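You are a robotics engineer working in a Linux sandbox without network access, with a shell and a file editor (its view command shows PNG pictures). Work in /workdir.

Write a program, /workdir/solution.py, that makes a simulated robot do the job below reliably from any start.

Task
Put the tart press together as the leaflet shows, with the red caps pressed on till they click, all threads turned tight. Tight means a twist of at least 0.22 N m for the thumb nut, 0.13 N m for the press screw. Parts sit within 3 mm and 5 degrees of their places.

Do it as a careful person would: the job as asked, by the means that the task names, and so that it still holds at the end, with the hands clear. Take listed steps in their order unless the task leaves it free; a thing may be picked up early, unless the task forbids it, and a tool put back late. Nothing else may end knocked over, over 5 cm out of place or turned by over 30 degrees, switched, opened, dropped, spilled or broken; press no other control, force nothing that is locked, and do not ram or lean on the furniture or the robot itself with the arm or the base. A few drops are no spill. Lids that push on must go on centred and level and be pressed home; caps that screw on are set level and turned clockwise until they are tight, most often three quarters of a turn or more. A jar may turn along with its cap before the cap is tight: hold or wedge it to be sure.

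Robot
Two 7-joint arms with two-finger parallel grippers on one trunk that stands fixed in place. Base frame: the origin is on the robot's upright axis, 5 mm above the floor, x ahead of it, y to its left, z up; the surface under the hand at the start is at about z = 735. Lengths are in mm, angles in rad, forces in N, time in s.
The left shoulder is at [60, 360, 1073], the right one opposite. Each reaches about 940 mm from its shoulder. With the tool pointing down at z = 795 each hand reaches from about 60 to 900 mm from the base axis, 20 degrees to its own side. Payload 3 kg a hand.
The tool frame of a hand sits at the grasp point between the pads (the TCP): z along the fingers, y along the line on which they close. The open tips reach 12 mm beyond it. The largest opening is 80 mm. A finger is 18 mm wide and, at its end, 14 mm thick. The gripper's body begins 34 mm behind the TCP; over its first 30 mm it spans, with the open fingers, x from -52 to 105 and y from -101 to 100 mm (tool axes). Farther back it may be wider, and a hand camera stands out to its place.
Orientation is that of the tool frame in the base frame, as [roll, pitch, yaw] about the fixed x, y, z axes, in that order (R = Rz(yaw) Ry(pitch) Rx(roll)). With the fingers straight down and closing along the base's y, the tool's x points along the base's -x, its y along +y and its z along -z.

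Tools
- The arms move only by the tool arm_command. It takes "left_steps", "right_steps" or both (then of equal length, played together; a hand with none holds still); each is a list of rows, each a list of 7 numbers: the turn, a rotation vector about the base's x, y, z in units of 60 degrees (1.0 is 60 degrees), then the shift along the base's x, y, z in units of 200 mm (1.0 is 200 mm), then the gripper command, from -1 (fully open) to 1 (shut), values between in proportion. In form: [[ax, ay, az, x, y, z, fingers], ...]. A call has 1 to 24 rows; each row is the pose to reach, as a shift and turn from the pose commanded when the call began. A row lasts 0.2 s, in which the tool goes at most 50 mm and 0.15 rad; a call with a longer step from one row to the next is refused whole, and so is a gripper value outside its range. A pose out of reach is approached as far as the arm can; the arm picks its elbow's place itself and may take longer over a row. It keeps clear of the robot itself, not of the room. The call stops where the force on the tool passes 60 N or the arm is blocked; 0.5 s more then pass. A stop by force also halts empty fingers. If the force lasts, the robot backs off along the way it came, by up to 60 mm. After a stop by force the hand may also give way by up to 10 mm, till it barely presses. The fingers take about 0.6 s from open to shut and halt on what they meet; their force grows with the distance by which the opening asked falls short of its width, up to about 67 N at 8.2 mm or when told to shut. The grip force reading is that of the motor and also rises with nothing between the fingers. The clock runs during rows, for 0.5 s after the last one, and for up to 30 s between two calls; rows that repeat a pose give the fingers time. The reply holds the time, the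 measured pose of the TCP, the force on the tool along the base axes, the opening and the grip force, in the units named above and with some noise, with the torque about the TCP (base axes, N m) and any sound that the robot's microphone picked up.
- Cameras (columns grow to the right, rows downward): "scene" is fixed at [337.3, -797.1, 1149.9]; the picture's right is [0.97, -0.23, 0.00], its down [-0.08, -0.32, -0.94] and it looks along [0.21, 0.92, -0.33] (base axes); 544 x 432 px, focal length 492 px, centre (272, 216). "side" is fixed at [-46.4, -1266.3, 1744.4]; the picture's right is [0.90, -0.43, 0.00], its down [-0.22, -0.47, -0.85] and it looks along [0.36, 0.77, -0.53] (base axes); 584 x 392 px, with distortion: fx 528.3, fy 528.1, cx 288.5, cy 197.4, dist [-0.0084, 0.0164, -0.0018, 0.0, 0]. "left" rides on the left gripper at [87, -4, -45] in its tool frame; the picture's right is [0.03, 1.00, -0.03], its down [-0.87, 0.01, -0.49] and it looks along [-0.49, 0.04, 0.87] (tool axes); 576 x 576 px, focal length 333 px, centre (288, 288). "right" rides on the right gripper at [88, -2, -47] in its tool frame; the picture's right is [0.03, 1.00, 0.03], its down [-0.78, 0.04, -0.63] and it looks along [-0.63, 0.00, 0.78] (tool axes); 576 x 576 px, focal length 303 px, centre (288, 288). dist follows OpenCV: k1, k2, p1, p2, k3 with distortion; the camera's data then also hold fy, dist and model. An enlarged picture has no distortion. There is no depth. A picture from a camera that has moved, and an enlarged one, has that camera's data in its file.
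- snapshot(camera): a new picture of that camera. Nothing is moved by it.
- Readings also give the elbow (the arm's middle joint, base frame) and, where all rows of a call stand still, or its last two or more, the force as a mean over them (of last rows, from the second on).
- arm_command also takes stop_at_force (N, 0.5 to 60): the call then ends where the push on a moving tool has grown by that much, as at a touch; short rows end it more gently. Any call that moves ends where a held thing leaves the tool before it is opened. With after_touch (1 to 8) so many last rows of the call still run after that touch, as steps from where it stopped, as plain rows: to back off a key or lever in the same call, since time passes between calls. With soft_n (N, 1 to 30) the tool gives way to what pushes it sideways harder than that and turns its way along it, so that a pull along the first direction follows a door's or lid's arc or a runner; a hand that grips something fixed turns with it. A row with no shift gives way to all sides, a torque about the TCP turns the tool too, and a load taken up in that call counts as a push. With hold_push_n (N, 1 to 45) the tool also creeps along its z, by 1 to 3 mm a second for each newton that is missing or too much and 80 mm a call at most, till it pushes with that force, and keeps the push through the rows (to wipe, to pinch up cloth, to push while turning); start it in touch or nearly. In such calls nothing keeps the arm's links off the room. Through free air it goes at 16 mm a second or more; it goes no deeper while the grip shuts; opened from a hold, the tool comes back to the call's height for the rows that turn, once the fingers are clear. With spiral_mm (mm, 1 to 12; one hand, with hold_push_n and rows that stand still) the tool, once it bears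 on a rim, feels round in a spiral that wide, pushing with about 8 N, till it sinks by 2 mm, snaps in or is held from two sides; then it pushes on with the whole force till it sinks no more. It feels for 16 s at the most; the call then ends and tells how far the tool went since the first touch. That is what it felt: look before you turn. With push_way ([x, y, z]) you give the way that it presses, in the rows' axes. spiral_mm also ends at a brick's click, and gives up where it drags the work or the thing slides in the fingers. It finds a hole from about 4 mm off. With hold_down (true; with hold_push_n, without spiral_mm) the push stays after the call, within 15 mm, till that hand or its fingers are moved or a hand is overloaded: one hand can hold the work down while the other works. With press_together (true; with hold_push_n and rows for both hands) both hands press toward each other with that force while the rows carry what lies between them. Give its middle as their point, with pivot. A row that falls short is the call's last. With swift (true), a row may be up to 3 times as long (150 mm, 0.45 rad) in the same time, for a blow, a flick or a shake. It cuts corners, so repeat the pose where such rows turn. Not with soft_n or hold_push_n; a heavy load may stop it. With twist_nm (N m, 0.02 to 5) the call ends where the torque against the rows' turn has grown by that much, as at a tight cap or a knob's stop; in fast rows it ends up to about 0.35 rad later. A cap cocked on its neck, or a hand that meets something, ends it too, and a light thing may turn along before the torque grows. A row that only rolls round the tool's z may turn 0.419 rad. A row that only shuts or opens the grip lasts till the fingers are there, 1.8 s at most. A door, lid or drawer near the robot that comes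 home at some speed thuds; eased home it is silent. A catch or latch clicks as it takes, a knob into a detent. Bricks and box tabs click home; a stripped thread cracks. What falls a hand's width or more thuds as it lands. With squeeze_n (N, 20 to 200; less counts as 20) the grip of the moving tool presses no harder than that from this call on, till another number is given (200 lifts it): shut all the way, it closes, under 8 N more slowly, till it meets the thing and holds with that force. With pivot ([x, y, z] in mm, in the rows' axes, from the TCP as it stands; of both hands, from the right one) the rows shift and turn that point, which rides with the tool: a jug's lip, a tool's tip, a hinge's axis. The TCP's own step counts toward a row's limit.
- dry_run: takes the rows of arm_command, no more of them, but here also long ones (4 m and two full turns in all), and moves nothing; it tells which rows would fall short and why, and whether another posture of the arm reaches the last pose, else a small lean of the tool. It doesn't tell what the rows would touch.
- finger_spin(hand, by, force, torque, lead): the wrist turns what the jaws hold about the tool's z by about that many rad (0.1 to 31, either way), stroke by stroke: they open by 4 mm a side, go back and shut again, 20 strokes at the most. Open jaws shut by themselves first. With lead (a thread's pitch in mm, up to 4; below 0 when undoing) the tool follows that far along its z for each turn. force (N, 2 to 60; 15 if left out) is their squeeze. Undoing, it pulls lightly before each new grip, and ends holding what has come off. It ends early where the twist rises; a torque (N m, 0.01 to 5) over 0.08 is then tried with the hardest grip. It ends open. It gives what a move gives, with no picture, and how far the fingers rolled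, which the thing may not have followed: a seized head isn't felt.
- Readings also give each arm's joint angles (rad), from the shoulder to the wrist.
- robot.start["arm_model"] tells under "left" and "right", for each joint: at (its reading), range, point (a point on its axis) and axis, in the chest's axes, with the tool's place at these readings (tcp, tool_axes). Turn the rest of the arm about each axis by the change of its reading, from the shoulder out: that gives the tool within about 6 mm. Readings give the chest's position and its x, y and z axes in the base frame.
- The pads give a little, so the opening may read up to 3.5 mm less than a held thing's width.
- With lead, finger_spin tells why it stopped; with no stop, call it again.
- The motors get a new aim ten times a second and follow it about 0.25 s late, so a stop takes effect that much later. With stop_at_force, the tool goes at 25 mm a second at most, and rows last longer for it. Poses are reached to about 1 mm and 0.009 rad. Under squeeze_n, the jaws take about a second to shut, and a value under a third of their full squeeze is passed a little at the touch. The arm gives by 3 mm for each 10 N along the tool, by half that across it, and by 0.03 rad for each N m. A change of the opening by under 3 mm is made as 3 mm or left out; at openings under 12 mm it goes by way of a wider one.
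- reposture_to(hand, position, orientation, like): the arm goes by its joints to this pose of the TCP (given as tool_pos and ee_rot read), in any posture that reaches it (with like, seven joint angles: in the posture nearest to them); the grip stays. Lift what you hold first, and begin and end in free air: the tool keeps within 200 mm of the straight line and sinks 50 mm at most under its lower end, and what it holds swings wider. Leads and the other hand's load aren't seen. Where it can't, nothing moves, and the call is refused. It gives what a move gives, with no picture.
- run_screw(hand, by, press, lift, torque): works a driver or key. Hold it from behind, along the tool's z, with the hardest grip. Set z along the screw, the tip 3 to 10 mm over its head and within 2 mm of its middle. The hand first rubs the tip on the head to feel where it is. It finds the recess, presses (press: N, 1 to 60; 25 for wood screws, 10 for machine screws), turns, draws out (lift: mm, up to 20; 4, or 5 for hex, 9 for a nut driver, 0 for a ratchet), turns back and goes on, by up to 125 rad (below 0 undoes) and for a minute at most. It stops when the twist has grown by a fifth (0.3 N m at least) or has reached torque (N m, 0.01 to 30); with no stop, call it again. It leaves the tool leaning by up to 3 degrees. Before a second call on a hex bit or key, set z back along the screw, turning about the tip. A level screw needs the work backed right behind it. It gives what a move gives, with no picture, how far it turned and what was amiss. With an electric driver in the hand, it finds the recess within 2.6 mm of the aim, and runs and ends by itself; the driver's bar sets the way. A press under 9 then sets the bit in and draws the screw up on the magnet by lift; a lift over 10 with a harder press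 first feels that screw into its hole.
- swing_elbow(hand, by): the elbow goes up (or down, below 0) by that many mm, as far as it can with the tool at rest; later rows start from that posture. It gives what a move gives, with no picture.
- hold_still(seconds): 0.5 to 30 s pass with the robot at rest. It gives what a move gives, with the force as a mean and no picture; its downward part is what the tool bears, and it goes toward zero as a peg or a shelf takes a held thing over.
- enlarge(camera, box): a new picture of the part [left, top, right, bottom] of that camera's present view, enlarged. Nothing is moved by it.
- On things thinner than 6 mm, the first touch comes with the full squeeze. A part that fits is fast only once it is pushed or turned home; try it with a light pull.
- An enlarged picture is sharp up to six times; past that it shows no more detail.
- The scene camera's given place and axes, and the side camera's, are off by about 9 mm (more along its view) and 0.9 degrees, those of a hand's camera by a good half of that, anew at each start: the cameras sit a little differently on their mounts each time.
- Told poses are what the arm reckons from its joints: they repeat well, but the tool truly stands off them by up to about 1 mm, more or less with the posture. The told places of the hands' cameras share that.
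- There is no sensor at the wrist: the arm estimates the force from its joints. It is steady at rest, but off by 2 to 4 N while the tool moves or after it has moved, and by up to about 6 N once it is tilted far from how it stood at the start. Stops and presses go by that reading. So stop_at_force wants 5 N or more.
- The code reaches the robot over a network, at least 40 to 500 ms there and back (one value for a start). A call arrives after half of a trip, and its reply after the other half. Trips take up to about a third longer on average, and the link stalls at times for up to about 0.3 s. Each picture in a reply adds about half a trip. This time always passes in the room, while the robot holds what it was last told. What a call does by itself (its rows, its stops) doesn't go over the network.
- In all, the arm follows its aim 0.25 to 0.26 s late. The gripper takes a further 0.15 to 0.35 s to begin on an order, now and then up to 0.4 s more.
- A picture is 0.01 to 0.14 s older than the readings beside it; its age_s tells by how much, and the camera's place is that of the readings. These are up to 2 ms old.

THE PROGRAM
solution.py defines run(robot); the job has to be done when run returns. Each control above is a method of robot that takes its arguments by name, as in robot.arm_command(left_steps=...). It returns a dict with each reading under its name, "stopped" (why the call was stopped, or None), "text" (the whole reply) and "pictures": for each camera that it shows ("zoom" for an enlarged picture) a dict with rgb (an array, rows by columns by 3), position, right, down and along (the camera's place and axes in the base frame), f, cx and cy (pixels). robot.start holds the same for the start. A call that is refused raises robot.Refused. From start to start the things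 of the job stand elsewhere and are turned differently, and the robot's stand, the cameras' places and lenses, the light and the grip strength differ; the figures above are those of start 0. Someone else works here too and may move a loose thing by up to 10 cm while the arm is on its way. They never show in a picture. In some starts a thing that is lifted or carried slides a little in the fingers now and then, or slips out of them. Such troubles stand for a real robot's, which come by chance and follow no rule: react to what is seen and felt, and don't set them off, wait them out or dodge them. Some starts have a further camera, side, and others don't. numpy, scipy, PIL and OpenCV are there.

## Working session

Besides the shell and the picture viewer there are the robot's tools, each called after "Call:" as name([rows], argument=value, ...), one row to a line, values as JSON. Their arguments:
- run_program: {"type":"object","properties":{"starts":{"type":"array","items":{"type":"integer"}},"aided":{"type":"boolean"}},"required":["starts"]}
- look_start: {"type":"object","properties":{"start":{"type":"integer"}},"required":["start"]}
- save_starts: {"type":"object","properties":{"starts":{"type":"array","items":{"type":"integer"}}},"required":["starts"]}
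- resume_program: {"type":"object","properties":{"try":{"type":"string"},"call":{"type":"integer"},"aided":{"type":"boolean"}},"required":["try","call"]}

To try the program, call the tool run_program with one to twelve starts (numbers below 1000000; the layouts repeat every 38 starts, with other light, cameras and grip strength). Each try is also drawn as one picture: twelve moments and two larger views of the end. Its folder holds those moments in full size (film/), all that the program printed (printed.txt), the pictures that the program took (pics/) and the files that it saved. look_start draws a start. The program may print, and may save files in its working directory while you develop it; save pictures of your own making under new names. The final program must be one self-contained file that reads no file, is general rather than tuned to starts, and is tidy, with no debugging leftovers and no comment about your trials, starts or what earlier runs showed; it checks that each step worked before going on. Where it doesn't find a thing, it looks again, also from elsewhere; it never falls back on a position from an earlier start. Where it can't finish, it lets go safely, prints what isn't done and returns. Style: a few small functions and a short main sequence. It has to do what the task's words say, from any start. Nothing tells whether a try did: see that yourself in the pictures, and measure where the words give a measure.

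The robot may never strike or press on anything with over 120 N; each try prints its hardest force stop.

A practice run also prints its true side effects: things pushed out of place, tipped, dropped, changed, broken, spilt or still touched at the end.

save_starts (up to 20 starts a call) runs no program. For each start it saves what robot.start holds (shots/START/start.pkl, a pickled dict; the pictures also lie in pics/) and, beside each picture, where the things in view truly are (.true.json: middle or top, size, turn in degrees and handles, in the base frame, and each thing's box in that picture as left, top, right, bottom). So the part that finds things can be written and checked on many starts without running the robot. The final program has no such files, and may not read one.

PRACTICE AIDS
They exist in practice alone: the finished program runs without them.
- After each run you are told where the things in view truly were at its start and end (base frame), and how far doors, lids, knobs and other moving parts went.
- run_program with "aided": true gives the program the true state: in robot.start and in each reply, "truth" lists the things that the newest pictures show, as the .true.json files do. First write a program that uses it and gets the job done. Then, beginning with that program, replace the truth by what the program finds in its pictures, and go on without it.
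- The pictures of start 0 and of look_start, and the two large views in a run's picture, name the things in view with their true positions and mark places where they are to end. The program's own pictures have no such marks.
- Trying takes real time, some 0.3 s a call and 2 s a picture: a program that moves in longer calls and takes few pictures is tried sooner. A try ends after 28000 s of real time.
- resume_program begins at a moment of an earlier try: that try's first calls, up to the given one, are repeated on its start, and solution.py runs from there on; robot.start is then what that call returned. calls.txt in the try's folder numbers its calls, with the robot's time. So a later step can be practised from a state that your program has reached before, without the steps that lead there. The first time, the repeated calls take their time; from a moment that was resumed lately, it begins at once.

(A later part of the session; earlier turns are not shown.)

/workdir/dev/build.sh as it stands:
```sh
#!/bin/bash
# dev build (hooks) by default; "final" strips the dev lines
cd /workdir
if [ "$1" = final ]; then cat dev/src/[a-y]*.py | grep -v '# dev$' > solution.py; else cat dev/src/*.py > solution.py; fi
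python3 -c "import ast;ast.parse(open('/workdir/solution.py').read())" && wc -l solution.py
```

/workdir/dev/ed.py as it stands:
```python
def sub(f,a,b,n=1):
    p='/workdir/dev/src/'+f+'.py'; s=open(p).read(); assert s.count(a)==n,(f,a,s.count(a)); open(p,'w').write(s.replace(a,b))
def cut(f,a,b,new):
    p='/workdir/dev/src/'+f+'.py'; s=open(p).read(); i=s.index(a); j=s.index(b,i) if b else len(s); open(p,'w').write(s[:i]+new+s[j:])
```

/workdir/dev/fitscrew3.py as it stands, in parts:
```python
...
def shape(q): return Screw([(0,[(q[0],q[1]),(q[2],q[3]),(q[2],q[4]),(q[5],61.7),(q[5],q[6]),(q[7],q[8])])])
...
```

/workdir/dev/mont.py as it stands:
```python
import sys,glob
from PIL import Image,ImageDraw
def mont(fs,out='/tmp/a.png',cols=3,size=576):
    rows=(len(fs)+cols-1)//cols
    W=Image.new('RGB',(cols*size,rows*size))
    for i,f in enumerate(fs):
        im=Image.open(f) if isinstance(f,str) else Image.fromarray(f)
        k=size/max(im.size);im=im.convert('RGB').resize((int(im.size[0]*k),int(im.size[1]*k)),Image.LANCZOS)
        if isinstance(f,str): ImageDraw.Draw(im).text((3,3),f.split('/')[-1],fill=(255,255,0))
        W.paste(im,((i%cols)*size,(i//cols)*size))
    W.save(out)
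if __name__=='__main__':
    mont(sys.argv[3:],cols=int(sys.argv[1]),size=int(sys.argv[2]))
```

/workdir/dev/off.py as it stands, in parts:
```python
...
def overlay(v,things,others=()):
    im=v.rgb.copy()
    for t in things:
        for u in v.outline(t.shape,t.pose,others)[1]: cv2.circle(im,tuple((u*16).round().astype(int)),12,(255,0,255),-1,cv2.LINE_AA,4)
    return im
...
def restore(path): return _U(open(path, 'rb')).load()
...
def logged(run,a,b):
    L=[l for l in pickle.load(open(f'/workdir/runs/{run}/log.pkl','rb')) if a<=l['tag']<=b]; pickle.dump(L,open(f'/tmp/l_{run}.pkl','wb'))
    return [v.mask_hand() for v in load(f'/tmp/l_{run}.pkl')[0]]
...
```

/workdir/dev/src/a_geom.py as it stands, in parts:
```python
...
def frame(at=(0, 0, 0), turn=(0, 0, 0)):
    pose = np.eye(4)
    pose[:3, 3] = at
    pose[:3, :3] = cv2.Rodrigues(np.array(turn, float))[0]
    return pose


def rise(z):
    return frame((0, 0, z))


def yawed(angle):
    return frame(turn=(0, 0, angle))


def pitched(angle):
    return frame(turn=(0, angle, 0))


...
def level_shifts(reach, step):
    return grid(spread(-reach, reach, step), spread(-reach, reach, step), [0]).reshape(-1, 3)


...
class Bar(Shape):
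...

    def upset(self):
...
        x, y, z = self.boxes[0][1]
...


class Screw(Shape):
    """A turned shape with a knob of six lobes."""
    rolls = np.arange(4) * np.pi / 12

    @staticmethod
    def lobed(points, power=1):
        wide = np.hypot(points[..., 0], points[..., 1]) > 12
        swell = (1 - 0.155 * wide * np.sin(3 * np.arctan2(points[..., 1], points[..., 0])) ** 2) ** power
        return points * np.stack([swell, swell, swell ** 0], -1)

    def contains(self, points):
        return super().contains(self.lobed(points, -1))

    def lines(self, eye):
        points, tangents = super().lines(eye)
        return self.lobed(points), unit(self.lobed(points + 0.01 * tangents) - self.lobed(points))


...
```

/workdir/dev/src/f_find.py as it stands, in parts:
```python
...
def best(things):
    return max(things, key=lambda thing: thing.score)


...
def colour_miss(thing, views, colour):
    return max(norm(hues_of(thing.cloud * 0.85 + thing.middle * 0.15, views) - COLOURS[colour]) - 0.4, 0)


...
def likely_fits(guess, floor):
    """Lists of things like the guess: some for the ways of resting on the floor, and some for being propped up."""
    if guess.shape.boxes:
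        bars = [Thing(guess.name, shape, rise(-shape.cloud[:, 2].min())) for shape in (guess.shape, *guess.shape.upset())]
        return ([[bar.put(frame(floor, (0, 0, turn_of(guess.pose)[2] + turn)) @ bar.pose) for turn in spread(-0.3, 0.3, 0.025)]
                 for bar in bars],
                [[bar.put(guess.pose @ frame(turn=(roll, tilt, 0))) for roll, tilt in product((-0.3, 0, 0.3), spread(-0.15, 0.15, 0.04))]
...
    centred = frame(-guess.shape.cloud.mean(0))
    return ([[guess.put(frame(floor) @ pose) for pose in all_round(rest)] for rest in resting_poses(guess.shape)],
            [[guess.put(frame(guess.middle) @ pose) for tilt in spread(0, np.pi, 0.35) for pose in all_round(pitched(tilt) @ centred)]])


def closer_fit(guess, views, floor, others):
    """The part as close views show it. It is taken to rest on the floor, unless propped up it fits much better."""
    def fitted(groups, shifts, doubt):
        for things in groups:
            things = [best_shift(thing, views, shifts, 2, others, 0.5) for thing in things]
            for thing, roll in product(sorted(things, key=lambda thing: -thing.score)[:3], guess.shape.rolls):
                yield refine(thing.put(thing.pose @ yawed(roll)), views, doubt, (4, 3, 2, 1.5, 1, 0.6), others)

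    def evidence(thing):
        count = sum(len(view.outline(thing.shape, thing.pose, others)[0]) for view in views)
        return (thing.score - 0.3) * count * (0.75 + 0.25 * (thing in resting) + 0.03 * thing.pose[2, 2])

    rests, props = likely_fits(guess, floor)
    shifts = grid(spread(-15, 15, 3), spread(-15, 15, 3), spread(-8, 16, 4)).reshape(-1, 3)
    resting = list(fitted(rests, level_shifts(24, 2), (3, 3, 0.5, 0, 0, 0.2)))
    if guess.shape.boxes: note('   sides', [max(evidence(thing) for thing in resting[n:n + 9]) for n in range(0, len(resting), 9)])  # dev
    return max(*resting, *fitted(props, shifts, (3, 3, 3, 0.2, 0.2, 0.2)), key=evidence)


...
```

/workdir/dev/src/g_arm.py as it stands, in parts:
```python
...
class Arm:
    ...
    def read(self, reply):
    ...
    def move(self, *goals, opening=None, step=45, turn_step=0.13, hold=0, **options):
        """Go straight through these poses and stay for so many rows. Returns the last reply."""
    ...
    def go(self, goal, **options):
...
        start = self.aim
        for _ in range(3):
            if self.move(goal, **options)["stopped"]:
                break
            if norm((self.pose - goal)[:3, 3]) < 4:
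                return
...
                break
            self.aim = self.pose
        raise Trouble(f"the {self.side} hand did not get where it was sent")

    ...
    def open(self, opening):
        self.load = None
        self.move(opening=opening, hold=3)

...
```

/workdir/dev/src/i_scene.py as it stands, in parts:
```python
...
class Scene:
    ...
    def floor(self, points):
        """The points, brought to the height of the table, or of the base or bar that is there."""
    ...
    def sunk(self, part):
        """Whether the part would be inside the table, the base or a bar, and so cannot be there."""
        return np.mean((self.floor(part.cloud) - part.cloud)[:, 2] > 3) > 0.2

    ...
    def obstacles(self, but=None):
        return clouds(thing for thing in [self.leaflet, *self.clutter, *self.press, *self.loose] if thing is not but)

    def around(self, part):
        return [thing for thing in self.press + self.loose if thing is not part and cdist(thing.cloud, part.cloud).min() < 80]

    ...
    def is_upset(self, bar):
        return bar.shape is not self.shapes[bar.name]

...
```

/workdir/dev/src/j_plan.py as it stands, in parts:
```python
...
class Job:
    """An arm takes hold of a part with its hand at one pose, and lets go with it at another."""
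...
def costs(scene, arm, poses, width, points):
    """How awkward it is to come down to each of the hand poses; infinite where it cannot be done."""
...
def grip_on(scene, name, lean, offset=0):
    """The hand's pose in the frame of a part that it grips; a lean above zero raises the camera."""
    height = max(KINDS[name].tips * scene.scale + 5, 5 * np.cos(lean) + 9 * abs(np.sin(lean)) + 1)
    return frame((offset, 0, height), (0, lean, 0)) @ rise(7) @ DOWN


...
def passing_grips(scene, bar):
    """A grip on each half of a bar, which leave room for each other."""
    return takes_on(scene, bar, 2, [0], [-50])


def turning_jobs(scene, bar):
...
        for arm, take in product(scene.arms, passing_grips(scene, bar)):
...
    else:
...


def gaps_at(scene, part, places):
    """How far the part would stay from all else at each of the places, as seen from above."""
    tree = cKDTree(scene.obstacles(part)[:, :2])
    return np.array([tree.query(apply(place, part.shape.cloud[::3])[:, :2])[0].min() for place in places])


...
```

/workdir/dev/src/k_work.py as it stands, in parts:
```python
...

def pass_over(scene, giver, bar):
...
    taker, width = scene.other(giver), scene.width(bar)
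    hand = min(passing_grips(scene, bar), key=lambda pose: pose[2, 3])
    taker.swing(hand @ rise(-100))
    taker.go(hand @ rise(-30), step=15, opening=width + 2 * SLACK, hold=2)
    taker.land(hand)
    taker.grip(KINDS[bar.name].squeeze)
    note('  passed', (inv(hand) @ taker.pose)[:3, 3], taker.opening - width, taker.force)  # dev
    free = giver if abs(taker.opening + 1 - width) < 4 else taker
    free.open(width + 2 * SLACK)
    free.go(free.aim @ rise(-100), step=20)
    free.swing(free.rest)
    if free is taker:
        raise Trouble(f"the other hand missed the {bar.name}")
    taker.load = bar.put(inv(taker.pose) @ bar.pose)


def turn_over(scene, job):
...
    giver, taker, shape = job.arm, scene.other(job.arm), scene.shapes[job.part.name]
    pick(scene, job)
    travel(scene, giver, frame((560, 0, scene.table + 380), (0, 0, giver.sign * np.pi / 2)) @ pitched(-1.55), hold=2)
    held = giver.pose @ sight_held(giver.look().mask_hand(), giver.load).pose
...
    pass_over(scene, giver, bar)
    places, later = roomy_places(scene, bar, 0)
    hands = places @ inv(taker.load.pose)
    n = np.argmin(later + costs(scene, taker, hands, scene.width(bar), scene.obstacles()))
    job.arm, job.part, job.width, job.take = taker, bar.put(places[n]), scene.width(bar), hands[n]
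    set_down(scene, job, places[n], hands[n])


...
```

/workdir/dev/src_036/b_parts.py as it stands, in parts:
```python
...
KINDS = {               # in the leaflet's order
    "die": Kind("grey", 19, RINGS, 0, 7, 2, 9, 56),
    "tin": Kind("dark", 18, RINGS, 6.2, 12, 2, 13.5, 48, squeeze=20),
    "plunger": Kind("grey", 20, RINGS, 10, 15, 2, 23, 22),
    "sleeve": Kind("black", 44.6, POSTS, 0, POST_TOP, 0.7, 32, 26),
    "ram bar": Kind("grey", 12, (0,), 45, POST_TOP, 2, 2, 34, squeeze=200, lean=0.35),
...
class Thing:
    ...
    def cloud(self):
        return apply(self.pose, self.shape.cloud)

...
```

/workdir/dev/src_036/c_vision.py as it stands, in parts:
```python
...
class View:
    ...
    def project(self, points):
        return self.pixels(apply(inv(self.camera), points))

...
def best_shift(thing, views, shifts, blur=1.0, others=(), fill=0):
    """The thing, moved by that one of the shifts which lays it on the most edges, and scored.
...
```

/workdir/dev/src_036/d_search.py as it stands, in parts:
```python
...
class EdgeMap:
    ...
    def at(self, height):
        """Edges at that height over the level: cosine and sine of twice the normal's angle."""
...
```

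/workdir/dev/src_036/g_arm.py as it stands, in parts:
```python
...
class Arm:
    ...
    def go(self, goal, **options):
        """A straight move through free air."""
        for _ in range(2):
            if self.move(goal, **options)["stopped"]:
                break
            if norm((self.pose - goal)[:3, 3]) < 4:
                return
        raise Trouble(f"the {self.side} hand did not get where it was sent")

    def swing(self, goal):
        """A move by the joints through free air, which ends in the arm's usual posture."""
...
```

Call:
resume_program(try="037_start1", call=236, aided=true)

```text
start 1: the program ran to its end; ended at 565 s after 2 calls; force stops 0; side effects: press ram is still touched; picture: runs/038_start1/film.png
truly, at the start (base frame, mm): press die middle [714.0, -170.0, 758.0], turned -178.0 degrees; fluted tart tin middle [668.0, -114.0, 757.0], turned -142.0 degrees; press plunger middle [702.0, 253.0, 778.0], turned -140.0 degrees; stop sleeve middle [522.0, -320.0, 771.0], turned -88.0 degrees; guide bush middle [460.0, -182.0, 759.0], turned 49.0 degrees; press die middle [599.0, 406.0, 758.0], turned 68.0 degrees; fluted tart tin middle [558.0, 228.0, 757.0], turned -134.0 degrees; press plunger middle [391.0, 119.0, 778.0], turned 141.0 degrees; stop sleeve middle [545.0, -274.0, 771.0], turned -27.0 degrees; guide bush middle [664.0, -206.0, 759.0], turned 101.0 degrees; ram bar middle [659.0, 58.0, 754.0], turned -84.0 degrees; thrust pad middle [397.0, -126.0, 757.0], turned -92.0 degrees; press bridge middle [740.0, 29.0, 756.0], turned -88.0 degrees; plunger cap middle [454.0, 34.0, 757.0], turned 129.0 degrees; thumb nut middle [476.0, -269.0, 756.0], turned -166.0 degrees; plunger cap middle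 [318.0, -294.0, 757.0], turned 106.0 degrees
truly, at the end (base frame, mm): press die middle [714.0, -170.0, 758.0], turned -178.0 degrees; fluted tart tin middle [668.0, -114.0, 757.0], turned -142.0 degrees; press plunger middle [702.0, 253.0, 778.0], turned -140.0 degrees; stop sleeve middle [522.0, -320.0, 771.0], turned -88.0 degrees; guide bush middle [460.0, -182.0, 759.0], turned 49.0 degrees; press die middle [599.0, 406.0, 758.0], turned 68.0 degrees; fluted tart tin middle [558.0, 228.0, 757.0], turned -134.0 degrees; press plunger middle [391.0, 119.0, 778.0], turned 141.0 degrees; stop sleeve middle [545.0, -274.0, 771.0], turned -27.0 degrees; guide bush middle [664.0, -206.0, 759.0], turned 101.0 degrees; ram bar middle [554.0, -40.0, 1081.0], turned -89.0 degrees; thrust pad middle [397.0, -126.0, 757.0], turned -92.0 degrees; press bridge middle [380.0, 0.0, 756.0], turned 135.0 degrees; plunger cap middle [454.0, 34.0, 757.0], turned 129.0 degrees; thumb nut middle [476.0, -269.0, 756.0], turned -166.0 degrees; plunger cap middle [318.0, -294.0, 757.0], turned 106.0 degrees
```

```bash
cd /workdir && cut -c1-250 runs/038_start1/notes.txt; rm dev/exp.py
```

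```text
215 [560.00 0.20 1128.00] [0.90 1.60 -3.10] 33.80
216 [-4.98 18.20 -5.12] [2.90 35.50 -15.70] 33.80 (-3.80 -32.10 14.10) (558.20 -7.80 1034.60) None
217 [-4.88 18.00 -5.22] [2.50 35.80 -15.90] 33.80 (-3.60 -32.40 14.00) (558.30 -7.80 1034.60) None
217 == end sim 564.50 real 289.14
```

```bash
cd /workdir && python3 - <<'E'
exec(open('dev/ed.py').read())
cut('a_geom','    def upset(self):','class Screw','''    def upset(self):
        """The shapes that the bar has on its edge and, if a boss makes that different, on its back."""
        x, y, z = self.boxes[0][1]
        bosses = [(at, form[::-1] * (1, -1) + (0, z)) for at, form in self.turned]
        back = Bar(bosses, [(at, np.minimum(form[:2 + bool(at)], (np.inf, z))) for at, form in self.holes], self.boxes)
        return [back] * len(bosses) + [Bar(boxes=[((-x, -z / 2, 0), (x, z / 2, 2 * y))])]


''')
sub('f_find','for bar in bars[:2]])','for bar in bars[:-1]])')
sub('f_find','for n in (0, 9, 18)])','for n in range(0, len(resting), 9)])')
cut('j_plan','def turning_jobs','def gaps_at','''def turning_jobs(scene, bar):
    """The ways to take up a bar that lies on its back, or to push over one that stands on its edge."""
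    width, points = scene.width(bar), scene.obstacles(bar)
    if width > bar.shape.height:
        for arm, take in product(scene.arms, passing_grips(scene, bar)):
            yield Job("turn", costs(scene, arm, [take], width, points).max(), arm, bar, width, take, take, bar.pose)
    else:
        for arm, sign, side in product(scene.arms, (-1, 1), (-np.pi / 2, np.pi / 2)):
            *ends, place = (bar.pose @ frame((0, sign * y, 0)) for y in (-23, 8, 25))
            hands = ends @ rise(20) @ yawed(side) @ grip_on(scene, bar.name, 0)
            cost = costs(scene, arm, hands, 0, points).max() + 50 / gaps_at(scene, bar, [place])[0].clip(1, 50)
            yield Job("push", cost, arm, bar, 0, *hands, place)


''')
cut('k_work','    roll = giver.sign','    pass_over(scene, giver, bar)','''    bar = Thing(job.part.name, shape, held @ rise(job.part.shape.height) @ pitched(np.pi))
''')
sub('k_work','"""Hold a bar on end between the arms; the other hand takes it from another side and puts it down."""','"""Hold a bar on end between the arms; the other hand takes it from the far side and puts it down."""')
sub('k_work','"""Let the other hand take the held bar from the top face of this model of it."""','"""Let the other hand take the bar, which is held from below."""')
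sub('k_work','@ pitched(-np.pi / 2), hold=2)','@ pitched(-1.55), hold=2)')
sub('g_arm','''        """A straight move through free air."""
        for _ in range(3):
            if self.move(goal, **options)["stopped"]:
                break
            if norm((self.pose - goal)[:3, 3]) < 4:
                return
            if norm(self.force) < 10:
                self.aim = self.pose
''','''        """A straight move through free air; back again if the hand is held up."""
        start = self.aim
        for _ in range(3):
            if self.move(goal, **options)["stopped"]:
                break
            if norm((self.pose - goal)[:3, 3]) < 4:
                return
            if norm(self.force) > 12:
                self.move(start)
                break
            self.aim = self.pose
''')
E
dev/build.sh; cat > dev/t15.py <<'E'
# t15.py RUN keep name from to : redo an inspect offline
exec(open('/workdir/dev/off.py').read())
import re
for run,k,name,a,b in zip(*[iter(sys.argv[1:])]*5):
    sc=restore(f'runs/{run}/s{k}.pkl'); V=logged(run,int(a),int(b))[-4:]; sc.loose=[p for p in sc.loose if p.name!=name]
    l=[l for l in open(f'runs/{run}/notes.txt') if l.startswith(b+' inspected')][0]; at=np.array([float(x) for x in re.findall(r'-?\d+\.\d+',l)][1:4])+(0,0,sc.table)
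    sh=sc.shapes[name]
    if sh.boxes: g=best(best_shift(Thing(name,sh,frame((*at[:2],sc.table),(0,0,t))),V,level_shifts(6,2),2) for t in np.arange(0,np.pi,0.03))
    else: g=Thing(name,sh,frame(at-sh.cloud.mean(0)))
    t0=time.time(); s=closer_fit(g,V,sc.floor(g.middle),sc.around(g))
    print(run,b,name,s.at,s.middle,f'tilt {np.degrees(np.arccos(s.pose[2,2].clip(-1,1))):.0f} score {s.score:.2f} miss {colour_miss(s,V,KINDS[name].colour):.2f}',sc.is_upset(s),sc.sunk(s),f'{time.time()-t0:.0f}s')
    cv2.imwrite('/tmp/a.png',np.hstack([cv2.getRectSubPix(overlay(v,[s],sc.around(g)),(250,250),tuple(map(float,v.project(at[None])[0]))) for v in V])[...,::-1])
E
export OMP_NUM_THREADS=1; python3 dev/t15.py 037_start1 064 bridge 92 108 037_start1 064 bridge 202 215 036_start10 746 bridge 815 831 035_start23 574 bush 650 670 036_start10 1335 screw 1355 1371
```

```text
1803 solution.py
   sides [np.float64(734.0649439697268), np.float64(809.3580005493167), np.float64(-113.45872775268555)]
037_start1 108 bridge [380.32   0.17 752.29] [380.32   0.17 757.33] tilt 0 score 0.83 miss 0.13 True False 32s
   sides [np.float64(1016.6253393554689), np.float64(755.6673959960938), np.float64(-65.71392141723632)]
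037_start1 215 bridge [379.51   0.05 748.39] [379.51   0.05 755.54] tilt 0 score 0.85 miss 0.13 False False 31s
   sides [np.float64(828.8800902099609), np.float64(921.7383684692383), np.float64(-71.85735371398923)]
036_start10 831 bridge [774.92  59.46 742.94] [774.92  59.46 747.97] tilt 0 score 0.86 miss 0.00 True False 25s
035_start23 670 bush [777.85  61.53 738.8 ] [775.35  61.75 751.26] tilt 11 score 0.80 miss 0.00 False True 7s
036_start10 1371 screw [422.07 -53.95 744.94] [425.94  -0.6  760.42] tilt 74 score 0.51 miss 0.00 False False 13s
```

View /tmp/a.png

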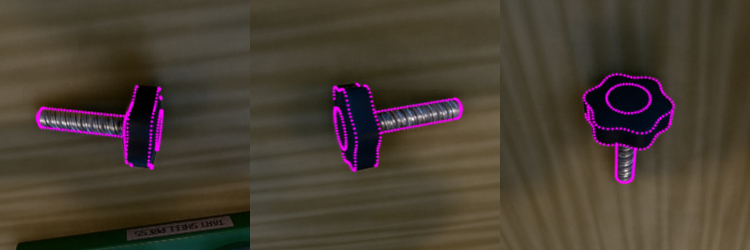

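```bash
cd /workdir; ls dev/exp.py; dev/build.sh; cp -r dev/src dev/src_039
```

```text
1803 solution.py
ls: cannot access 'dev/exp.py': No such file or directory
```

Call:
run_program(starts=[11,13,14,15,16], aided=true)

```text
start 11: the program ran to its end; ended at 1832 s after 808 calls; force stops 0; side effects: none; picture: runs/039_start11/film.png
truly, at the start (base frame, mm): press die middle [458.0, 165.0, 755.0], turned -5.0 degrees; fluted tart tin middle [472.0, -117.0, 755.0], turned -146.0 degrees; press plunger middle [538.0, 152.0, 774.0], turned -108.0 degrees; stop sleeve middle [784.0, -118.0, 767.0], turned 113.0 degrees; guide bush middle [708.0, 444.0, 756.0], turned 174.0 degrees; press die middle [709.0, -101.0, 755.0], turned -100.0 degrees; fluted tart tin middle [536.0, 80.0, 755.0], turned 83.0 degrees; press plunger middle [533.0, -15.0, 774.0], turned 112.0 degrees; stop sleeve middle [779.0, 538.0, 767.0], turned -63.0 degrees; guide bush middle [608.0, -111.0, 756.0], turned 41.0 degrees; ram bar middle [740.0, 280.0, 752.0], turned 83.0 degrees; thrust pad middle [624.0, 374.0, 755.0], turned -44.0 degrees; press bridge middle [826.0, 54.0, 754.0], turned 76.0 degrees; plunger cap middle [447.0, -271.0, 755.0], turned 78.0 degrees; thumb nut middle [488.0, 48.0, 754.0], turned 17.0 degrees; plunger cap middle [571.0, -289.0, 755.0], turned -59.0 degrees
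truly, at the end (base frame, mm): press die middle [659.0, 161.0, 774.0], turned -68.0 degrees; fluted tart tin middle [659.0, 161.0, 779.0], turned 151.0 degrees; press plunger middle [659.0, 161.0, 801.0], turned -171.0 degrees; stop sleeve middle [651.0, 17.0, 786.0], turned 113.0 degrees; guide bush middle [662.0, 214.0, 818.0], turned 176.0 degrees; press die middle [654.0, 70.0, 774.0], turned -45.0 degrees; fluted tart tin middle [654.0, 70.0, 779.0], turned 105.0 degrees; press plunger middle [655.0, 71.0, 801.0], turned 169.0 degrees; stop sleeve middle [662.0, 215.0, 786.0], turned -60.0 degrees; guide bush middle [651.0, 16.0, 818.0], turned 28.0 degrees; ram bar middle [657.0, 116.0, 813.0], turned 87.0 degrees; thrust pad middle [657.0, 116.0, 820.0], turned 8.0 degrees; press bridge middle [657.0, 115.0, 867.0], turned -93.0 degrees; plunger cap middle [659.0, 161.0, 829.0], turned 10.0 degrees; thumb nut middle [651.0, 17.0, 878.0], turned 80.0 degrees; plunger cap middle [655.0, 71.0, 828.0], turned -52.0 degrees
The tart press is put together.

start 13: the program ran to its end; ended at 2747 s after 1194 calls; force stops 1, the hardest at 60 N; side effects: none; picture: runs/039_start13/film.png
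truly, at the start (base frame, mm): press die middle [517.0, -344.0, 750.0], turned -175.0 degrees; fluted tart tin middle [406.0, -237.0, 750.0], turned -63.0 degrees; press plunger middle [736.0, -384.0, 770.0], turned 104.0 degrees; stop sleeve middle [559.0, 181.0, 763.0], turned 110.0 degrees; guide bush middle [716.0, 149.0, 751.0], turned 38.0 degrees; press die middle [749.0, -250.0, 750.0], turned 85.0 degrees; fluted tart tin middle [452.0, -446.0, 750.0], turned 2.0 degrees; press plunger middle [371.0, -175.0, 770.0], turned 114.0 degrees; stop sleeve middle [597.0, 403.0, 763.0], turned 130.0 degrees; guide bush middle [653.0, 265.0, 751.0], turned -1.0 degrees; ram bar middle [761.0, -14.0, 747.0], turned -92.0 degrees; thrust pad middle [396.0, 53.0, 750.0], turned 77.0 degrees; press bridge middle [687.0, -6.0, 749.0], turned 84.0 degrees; plunger cap middle [467.0, -369.0, 750.0], turned 43.0 degrees; thumb nut middle [455.0, 327.0, 749.0], turned -164.0 degrees; plunger cap middle [399.0, -64.0, 750.0], turned 162.0 degrees
truly, at the end (base frame, mm): press die middle [572.0, 29.0, 770.0], turned 119.0 degrees; fluted tart tin middle [564.0, -66.0, 776.0], turned 3.0 degrees; press plunger middle [564.0, -66.0, 799.0], turned 158.0 degrees; stop sleeve middle [559.0, -122.0, 783.0], turned 138.0 degrees; guide bush middle [577.0, 84.0, 816.0], turned -13.0 degrees; press die middle [564.0, -66.0, 770.0], turned 150.0 degrees; fluted tart tin middle [573.0, 29.0, 776.0], turned -43.0 degrees; press plunger middle [573.0, 28.0, 799.0], turned 49.0 degrees; stop sleeve middle [578.0, 85.0, 783.0], turned 129.0 degrees; guide bush middle [559.0, -122.0, 816.0], turned 71.0 degrees; ram bar middle [568.0, -19.0, 811.0], turned -95.0 degrees; thrust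 pad middle [568.0, -19.0, 818.0], turned 122.0 degrees; press bridge middle [568.0, -19.0, 867.0], turned 85.0 degrees; plunger cap middle [564.0, -66.0, 826.0], turned 103.0 degrees; thumb nut middle [577.0, 85.0, 879.0], turned 23.0 degrees; plunger cap middle [573.0, 28.0, 826.0], turned 92.0 degrees
Looking again: the bush slipped out of the fingers.
Looking again: the left arm did not get where it was sent.
The tart press is put together.

start 14: the program ran to its end; ended at 2784 s after 1595 calls; force stops 0; side effects: none; picture: runs/039_start14/film.png
truly, at the start (base frame, mm): press die middle [583.0, -220.0, 757.0], turned 11.0 degrees; fluted tart tin middle [411.0, -171.0, 756.0], turned -20.0 degrees; press plunger middle [744.0, 211.0, 777.0], turned 173.0 degrees; stop sleeve middle [464.0, -378.0, 769.0], turned -137.0 degrees; guide bush middle [708.0, -196.0, 758.0], turned 139.0 degrees; press die middle [740.0, -271.0, 757.0], turned 155.0 degrees; fluted tart tin middle [463.0, 14.0, 756.0], turned 108.0 degrees; press plunger middle [835.0, 287.0, 777.0], turned -106.0 degrees; stop sleeve middle [469.0, -134.0, 769.0], turned -122.0 degrees; guide bush middle [644.0, 297.0, 758.0], turned 145.0 degrees; ram bar middle [778.0, -12.0, 753.0], turned -91.0 degrees; thrust pad middle [515.0, 84.0, 756.0], turned 119.0 degrees; press bridge middle [709.0, 8.0, 755.0], turned -83.0 degrees; plunger cap middle [381.0, -225.0, 756.0], turned -65.0 degrees; thumb nut middle [667.0, -254.0, 755.0], turned -90.0 degrees; plunger cap middle [496.0, 200.0, 756.0], turned -160.0 degrees
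truly, at the end (base frame, mm): press die middle [592.0, -32.0, 777.0], turned 85.0 degrees; fluted tart tin middle [603.0, 64.0, 782.0], turned -96.0 degrees; press plunger middle [592.0, -32.0, 805.0], turned -133.0 degrees; stop sleeve middle [608.0, 121.0, 789.0], turned -131.0 degrees; guide bush middle [608.0, 120.0, 824.0], turned 139.0 degrees; press die middle [603.0, 64.0, 777.0], turned 89.0 degrees; fluted tart tin middle [592.0, -32.0, 782.0], turned 162.0 degrees; press plunger middle [602.0, 63.0, 805.0], turned -172.0 degrees; stop sleeve middle [586.0, -89.0, 789.0], turned -123.0 degrees; guide bush middle [586.0, -88.0, 824.0], turned 140.0 degrees; ram bar middle [597.0, 16.0, 818.0], turned -96.0 degrees; thrust pad middle [596.0, 15.0, 825.0], turned 163.0 degrees; press bridge middle [760.0, -77.0, 755.0], turned -80.0 degrees; plunger cap middle [602.0, 63.0, 833.0], turned -76.0 degrees; thumb nut middle [667.0, -254.0, 755.0], turned -90.0 degrees; plunger cap middle [592.0, -32.0, 833.0], turned -100.0 degrees
Looking again: the bridge slipped out of the fingers.
Looking again: the bridge slipped out of the fingers.
Looking again: the bridge is not where it was.
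Looking again: the bridge is not where it was.
Looking again: the other hand missed the bridge.
Looking again: the bridge is not where it was.
Looking again: the bridge is not where it was.
Looking again: the bridge is not where it was.
Looking again: the bridge is not where it was.
Looking again: the bridge is not between the fingers.
Looking again: the bridge is not where it was.
Looking again: the bridge is not where it was.
Stopped: the bridge is not where it was. Not done: bridge, nut, screw.

start 15: the program ran to its end; ended at 1834 s after 813 calls; force stops 0; side effects: none; picture: runs/039_start15/film.png
truly, at the start (base frame, mm): press die middle [493.0, -189.0, 748.0], turned -43.0 degrees; fluted tart tin middle [712.0, -258.0, 747.0], turned 132.0 degrees; press plunger middle [631.0, -231.0, 767.0], turned 111.0 degrees; stop sleeve middle [573.0, 332.0, 760.0], turned 86.0 degrees; guide bush middle [767.0, -73.0, 749.0], turned -82.0 degrees; press die middle [455.0, 223.0, 748.0], turned 122.0 degrees; fluted tart tin middle [704.0, 255.0, 747.0], turned 75.0 degrees; press plunger middle [747.0, 362.0, 767.0], turned -108.0 degrees; stop sleeve middle [763.0, 5.0, 760.0], turned 19.0 degrees; guide bush middle [746.0, -143.0, 749.0], turned 16.0 degrees; ram bar middle [443.0, -8.0, 744.0], turned 94.0 degrees; thrust pad middle [713.0, 140.0, 747.0], turned -175.0 degrees; press bridge middle [650.0, -48.0, 746.0], turned 96.0 degrees; plunger cap middle [558.0, 218.0, 747.0], turned -66.0 degrees; thumb nut middle [586.0, -290.0, 746.0], turned 108.0 degrees; plunger cap middle [796.0, -287.0, 747.0], turned -80.0 degrees
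truly, at the end (base frame, mm): press die middle [550.0, 60.0, 767.0], turned -104.0 degrees; fluted tart tin middle [557.0, -35.0, 773.0], turned -175.0 degrees; press plunger middle [557.0, -35.0, 796.0], turned -145.0 degrees; stop sleeve middle [547.0, 117.0, 780.0], turned 81.0 degrees; guide bush middle [561.0, -91.0, 814.0], turned -80.0 degrees; press die middle [557.0, -35.0, 767.0], turned -164.0 degrees; fluted tart tin middle [550.0, 60.0, 773.0], turned 20.0 degrees; press plunger middle [551.0, 60.0, 796.0], turned -164.0 degrees; stop sleeve middle [561.0, -91.0, 780.0], turned 25.0 degrees; guide bush middle [547.0, 117.0, 814.0], turned 16.0 degrees; ram bar middle [554.0, 13.0, 808.0], turned -86.0 degrees; thrust pad middle [554.0, 12.0, 815.0], turned 143.0 degrees; press bridge middle [553.0, 12.0, 865.0], turned 94.0 degrees; plunger cap middle [551.0, 60.0, 824.0], turned -47.0 degrees; thumb nut middle [561.0, -91.0, 877.0], turned -49.0 degrees; plunger cap middle [557.0, -35.0, 824.0], turned -21.0 degrees
The tart press is put together.

start 16: the program ran to its end; ended at 2223 s after 899 calls; force stops 0; side effects: none; picture: runs/039_start16/film.png
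truly, at the start (base frame, mm): press die middle [388.0, -18.0, 750.0], turned 19.0 degrees; fluted tart tin middle [586.0, -232.0, 749.0], turned -92.0 degrees; press plunger middle [786.0, 444.0, 768.0], turned -158.0 degrees; stop sleeve middle [625.0, -93.0, 762.0], turned -103.0 degrees; guide bush middle [624.0, 366.0, 751.0], turned -155.0 degrees; press die middle [410.0, 97.0, 750.0], turned 92.0 degrees; fluted tart tin middle [499.0, -170.0, 749.0], turned -119.0 degrees; press plunger middle [530.0, -365.0, 768.0], turned -89.0 degrees; stop sleeve middle [770.0, 337.0, 762.0], turned 3.0 degrees; guide bush middle [446.0, -113.0, 751.0], turned -12.0 degrees; ram bar middle [765.0, 106.0, 746.0], turned 97.0 degrees; thrust pad middle [480.0, 411.0, 749.0], turned -134.0 degrees; press bridge middle [688.0, 101.0, 748.0], turned 99.0 degrees; plunger cap middle [807.0, -231.0, 749.0], turned -53.0 degrees; thumb nut middle [443.0, 187.0, 748.0], turned 99.0 degrees; plunger cap middle [747.0, -163.0, 749.0], turned -38.0 degrees
truly, at the end (base frame, mm): press die middle [579.0, 110.0, 768.0], turned -36.0 degrees; fluted tart tin middle [579.0, 110.0, 774.0], turned 173.0 degrees; press plunger middle [579.0, 110.0, 796.0], turned 147.0 degrees; stop sleeve middle [591.0, -34.0, 781.0], turned 172.0 degrees; guide bush middle [591.0, -33.0, 812.0], turned -152.0 degrees; press die middle [586.0, 20.0, 768.0], turned 157.0 degrees; fluted tart tin middle [587.0, 20.0, 774.0], turned -54.0 degrees; press plunger middle [587.0, 20.0, 796.0], turned -24.0 degrees; stop sleeve middle [575.0, 163.0, 781.0], turned 2.0 degrees; guide bush middle [575.0, 163.0, 812.0], turned -12.0 degrees; ram bar middle [583.0, 65.0, 807.0], turned -85.0 degrees;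 thrust pad middle [583.0, 65.0, 814.0], turned 177.0 degrees; press bridge middle [583.0, 65.0, 861.0], turned 95.0 degrees; plunger cap middle [579.0, 110.0, 822.0], turned -138.0 degrees; thumb nut middle [574.0, 163.0, 872.0], turned -4.0 degrees; plunger cap middle [587.0, 20.0, 822.0], turned -68.0 degrees
Looking again: the screw is not where it was.
The tart press is put together.
```

```bash
cd /workdir; wc -l dev/src/*; cat dev/r.sh dev/sum.sh
```

```text
  196 dev/src/a_geom.py
   85 dev/src/b_parts.py
  151 dev/src/c_vision.py
   55 dev/src/d_search.py
  175 dev/src/f_find.py
  177 dev/src/g_arm.py
   52 dev/src/h_calib.py
  126 dev/src/i_scene.py
  294 dev/src/j_plan.py
  423 dev/src/k_work.py
   69 dev/src/z_dev.py
 1803 total
#!/bin/bash
awk -v a=$2 -v b=$3 '$1+0>=a && $1+0<=b' /workdir/runs/$1/notes.txt | grep -v "travel\|== keep" | cut -c1-${4:-130}
#!/bin/bash
# compact summary of the last run batch (or the given number)
cd /workdir; n=${1:-$(ls runs | tail -1 | cut -d_ -f1)}
for d in runs/${n}_start*; do echo "--- $d $(tail -1 $d/notes.txt)"; grep -E "TROUBLE|SLID|Error|File |  move |posture|heard.*(thud|crack)|passed its limit|^[0-9]+ (move|drag|push)" $d/notes.txt | cut -c1-${2:-110} | head -${3:-14}; grep "  down" $d/notes.txt | grep -v "\[0.00 0.00\]" | cut -c1-100 | head -4; done
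```

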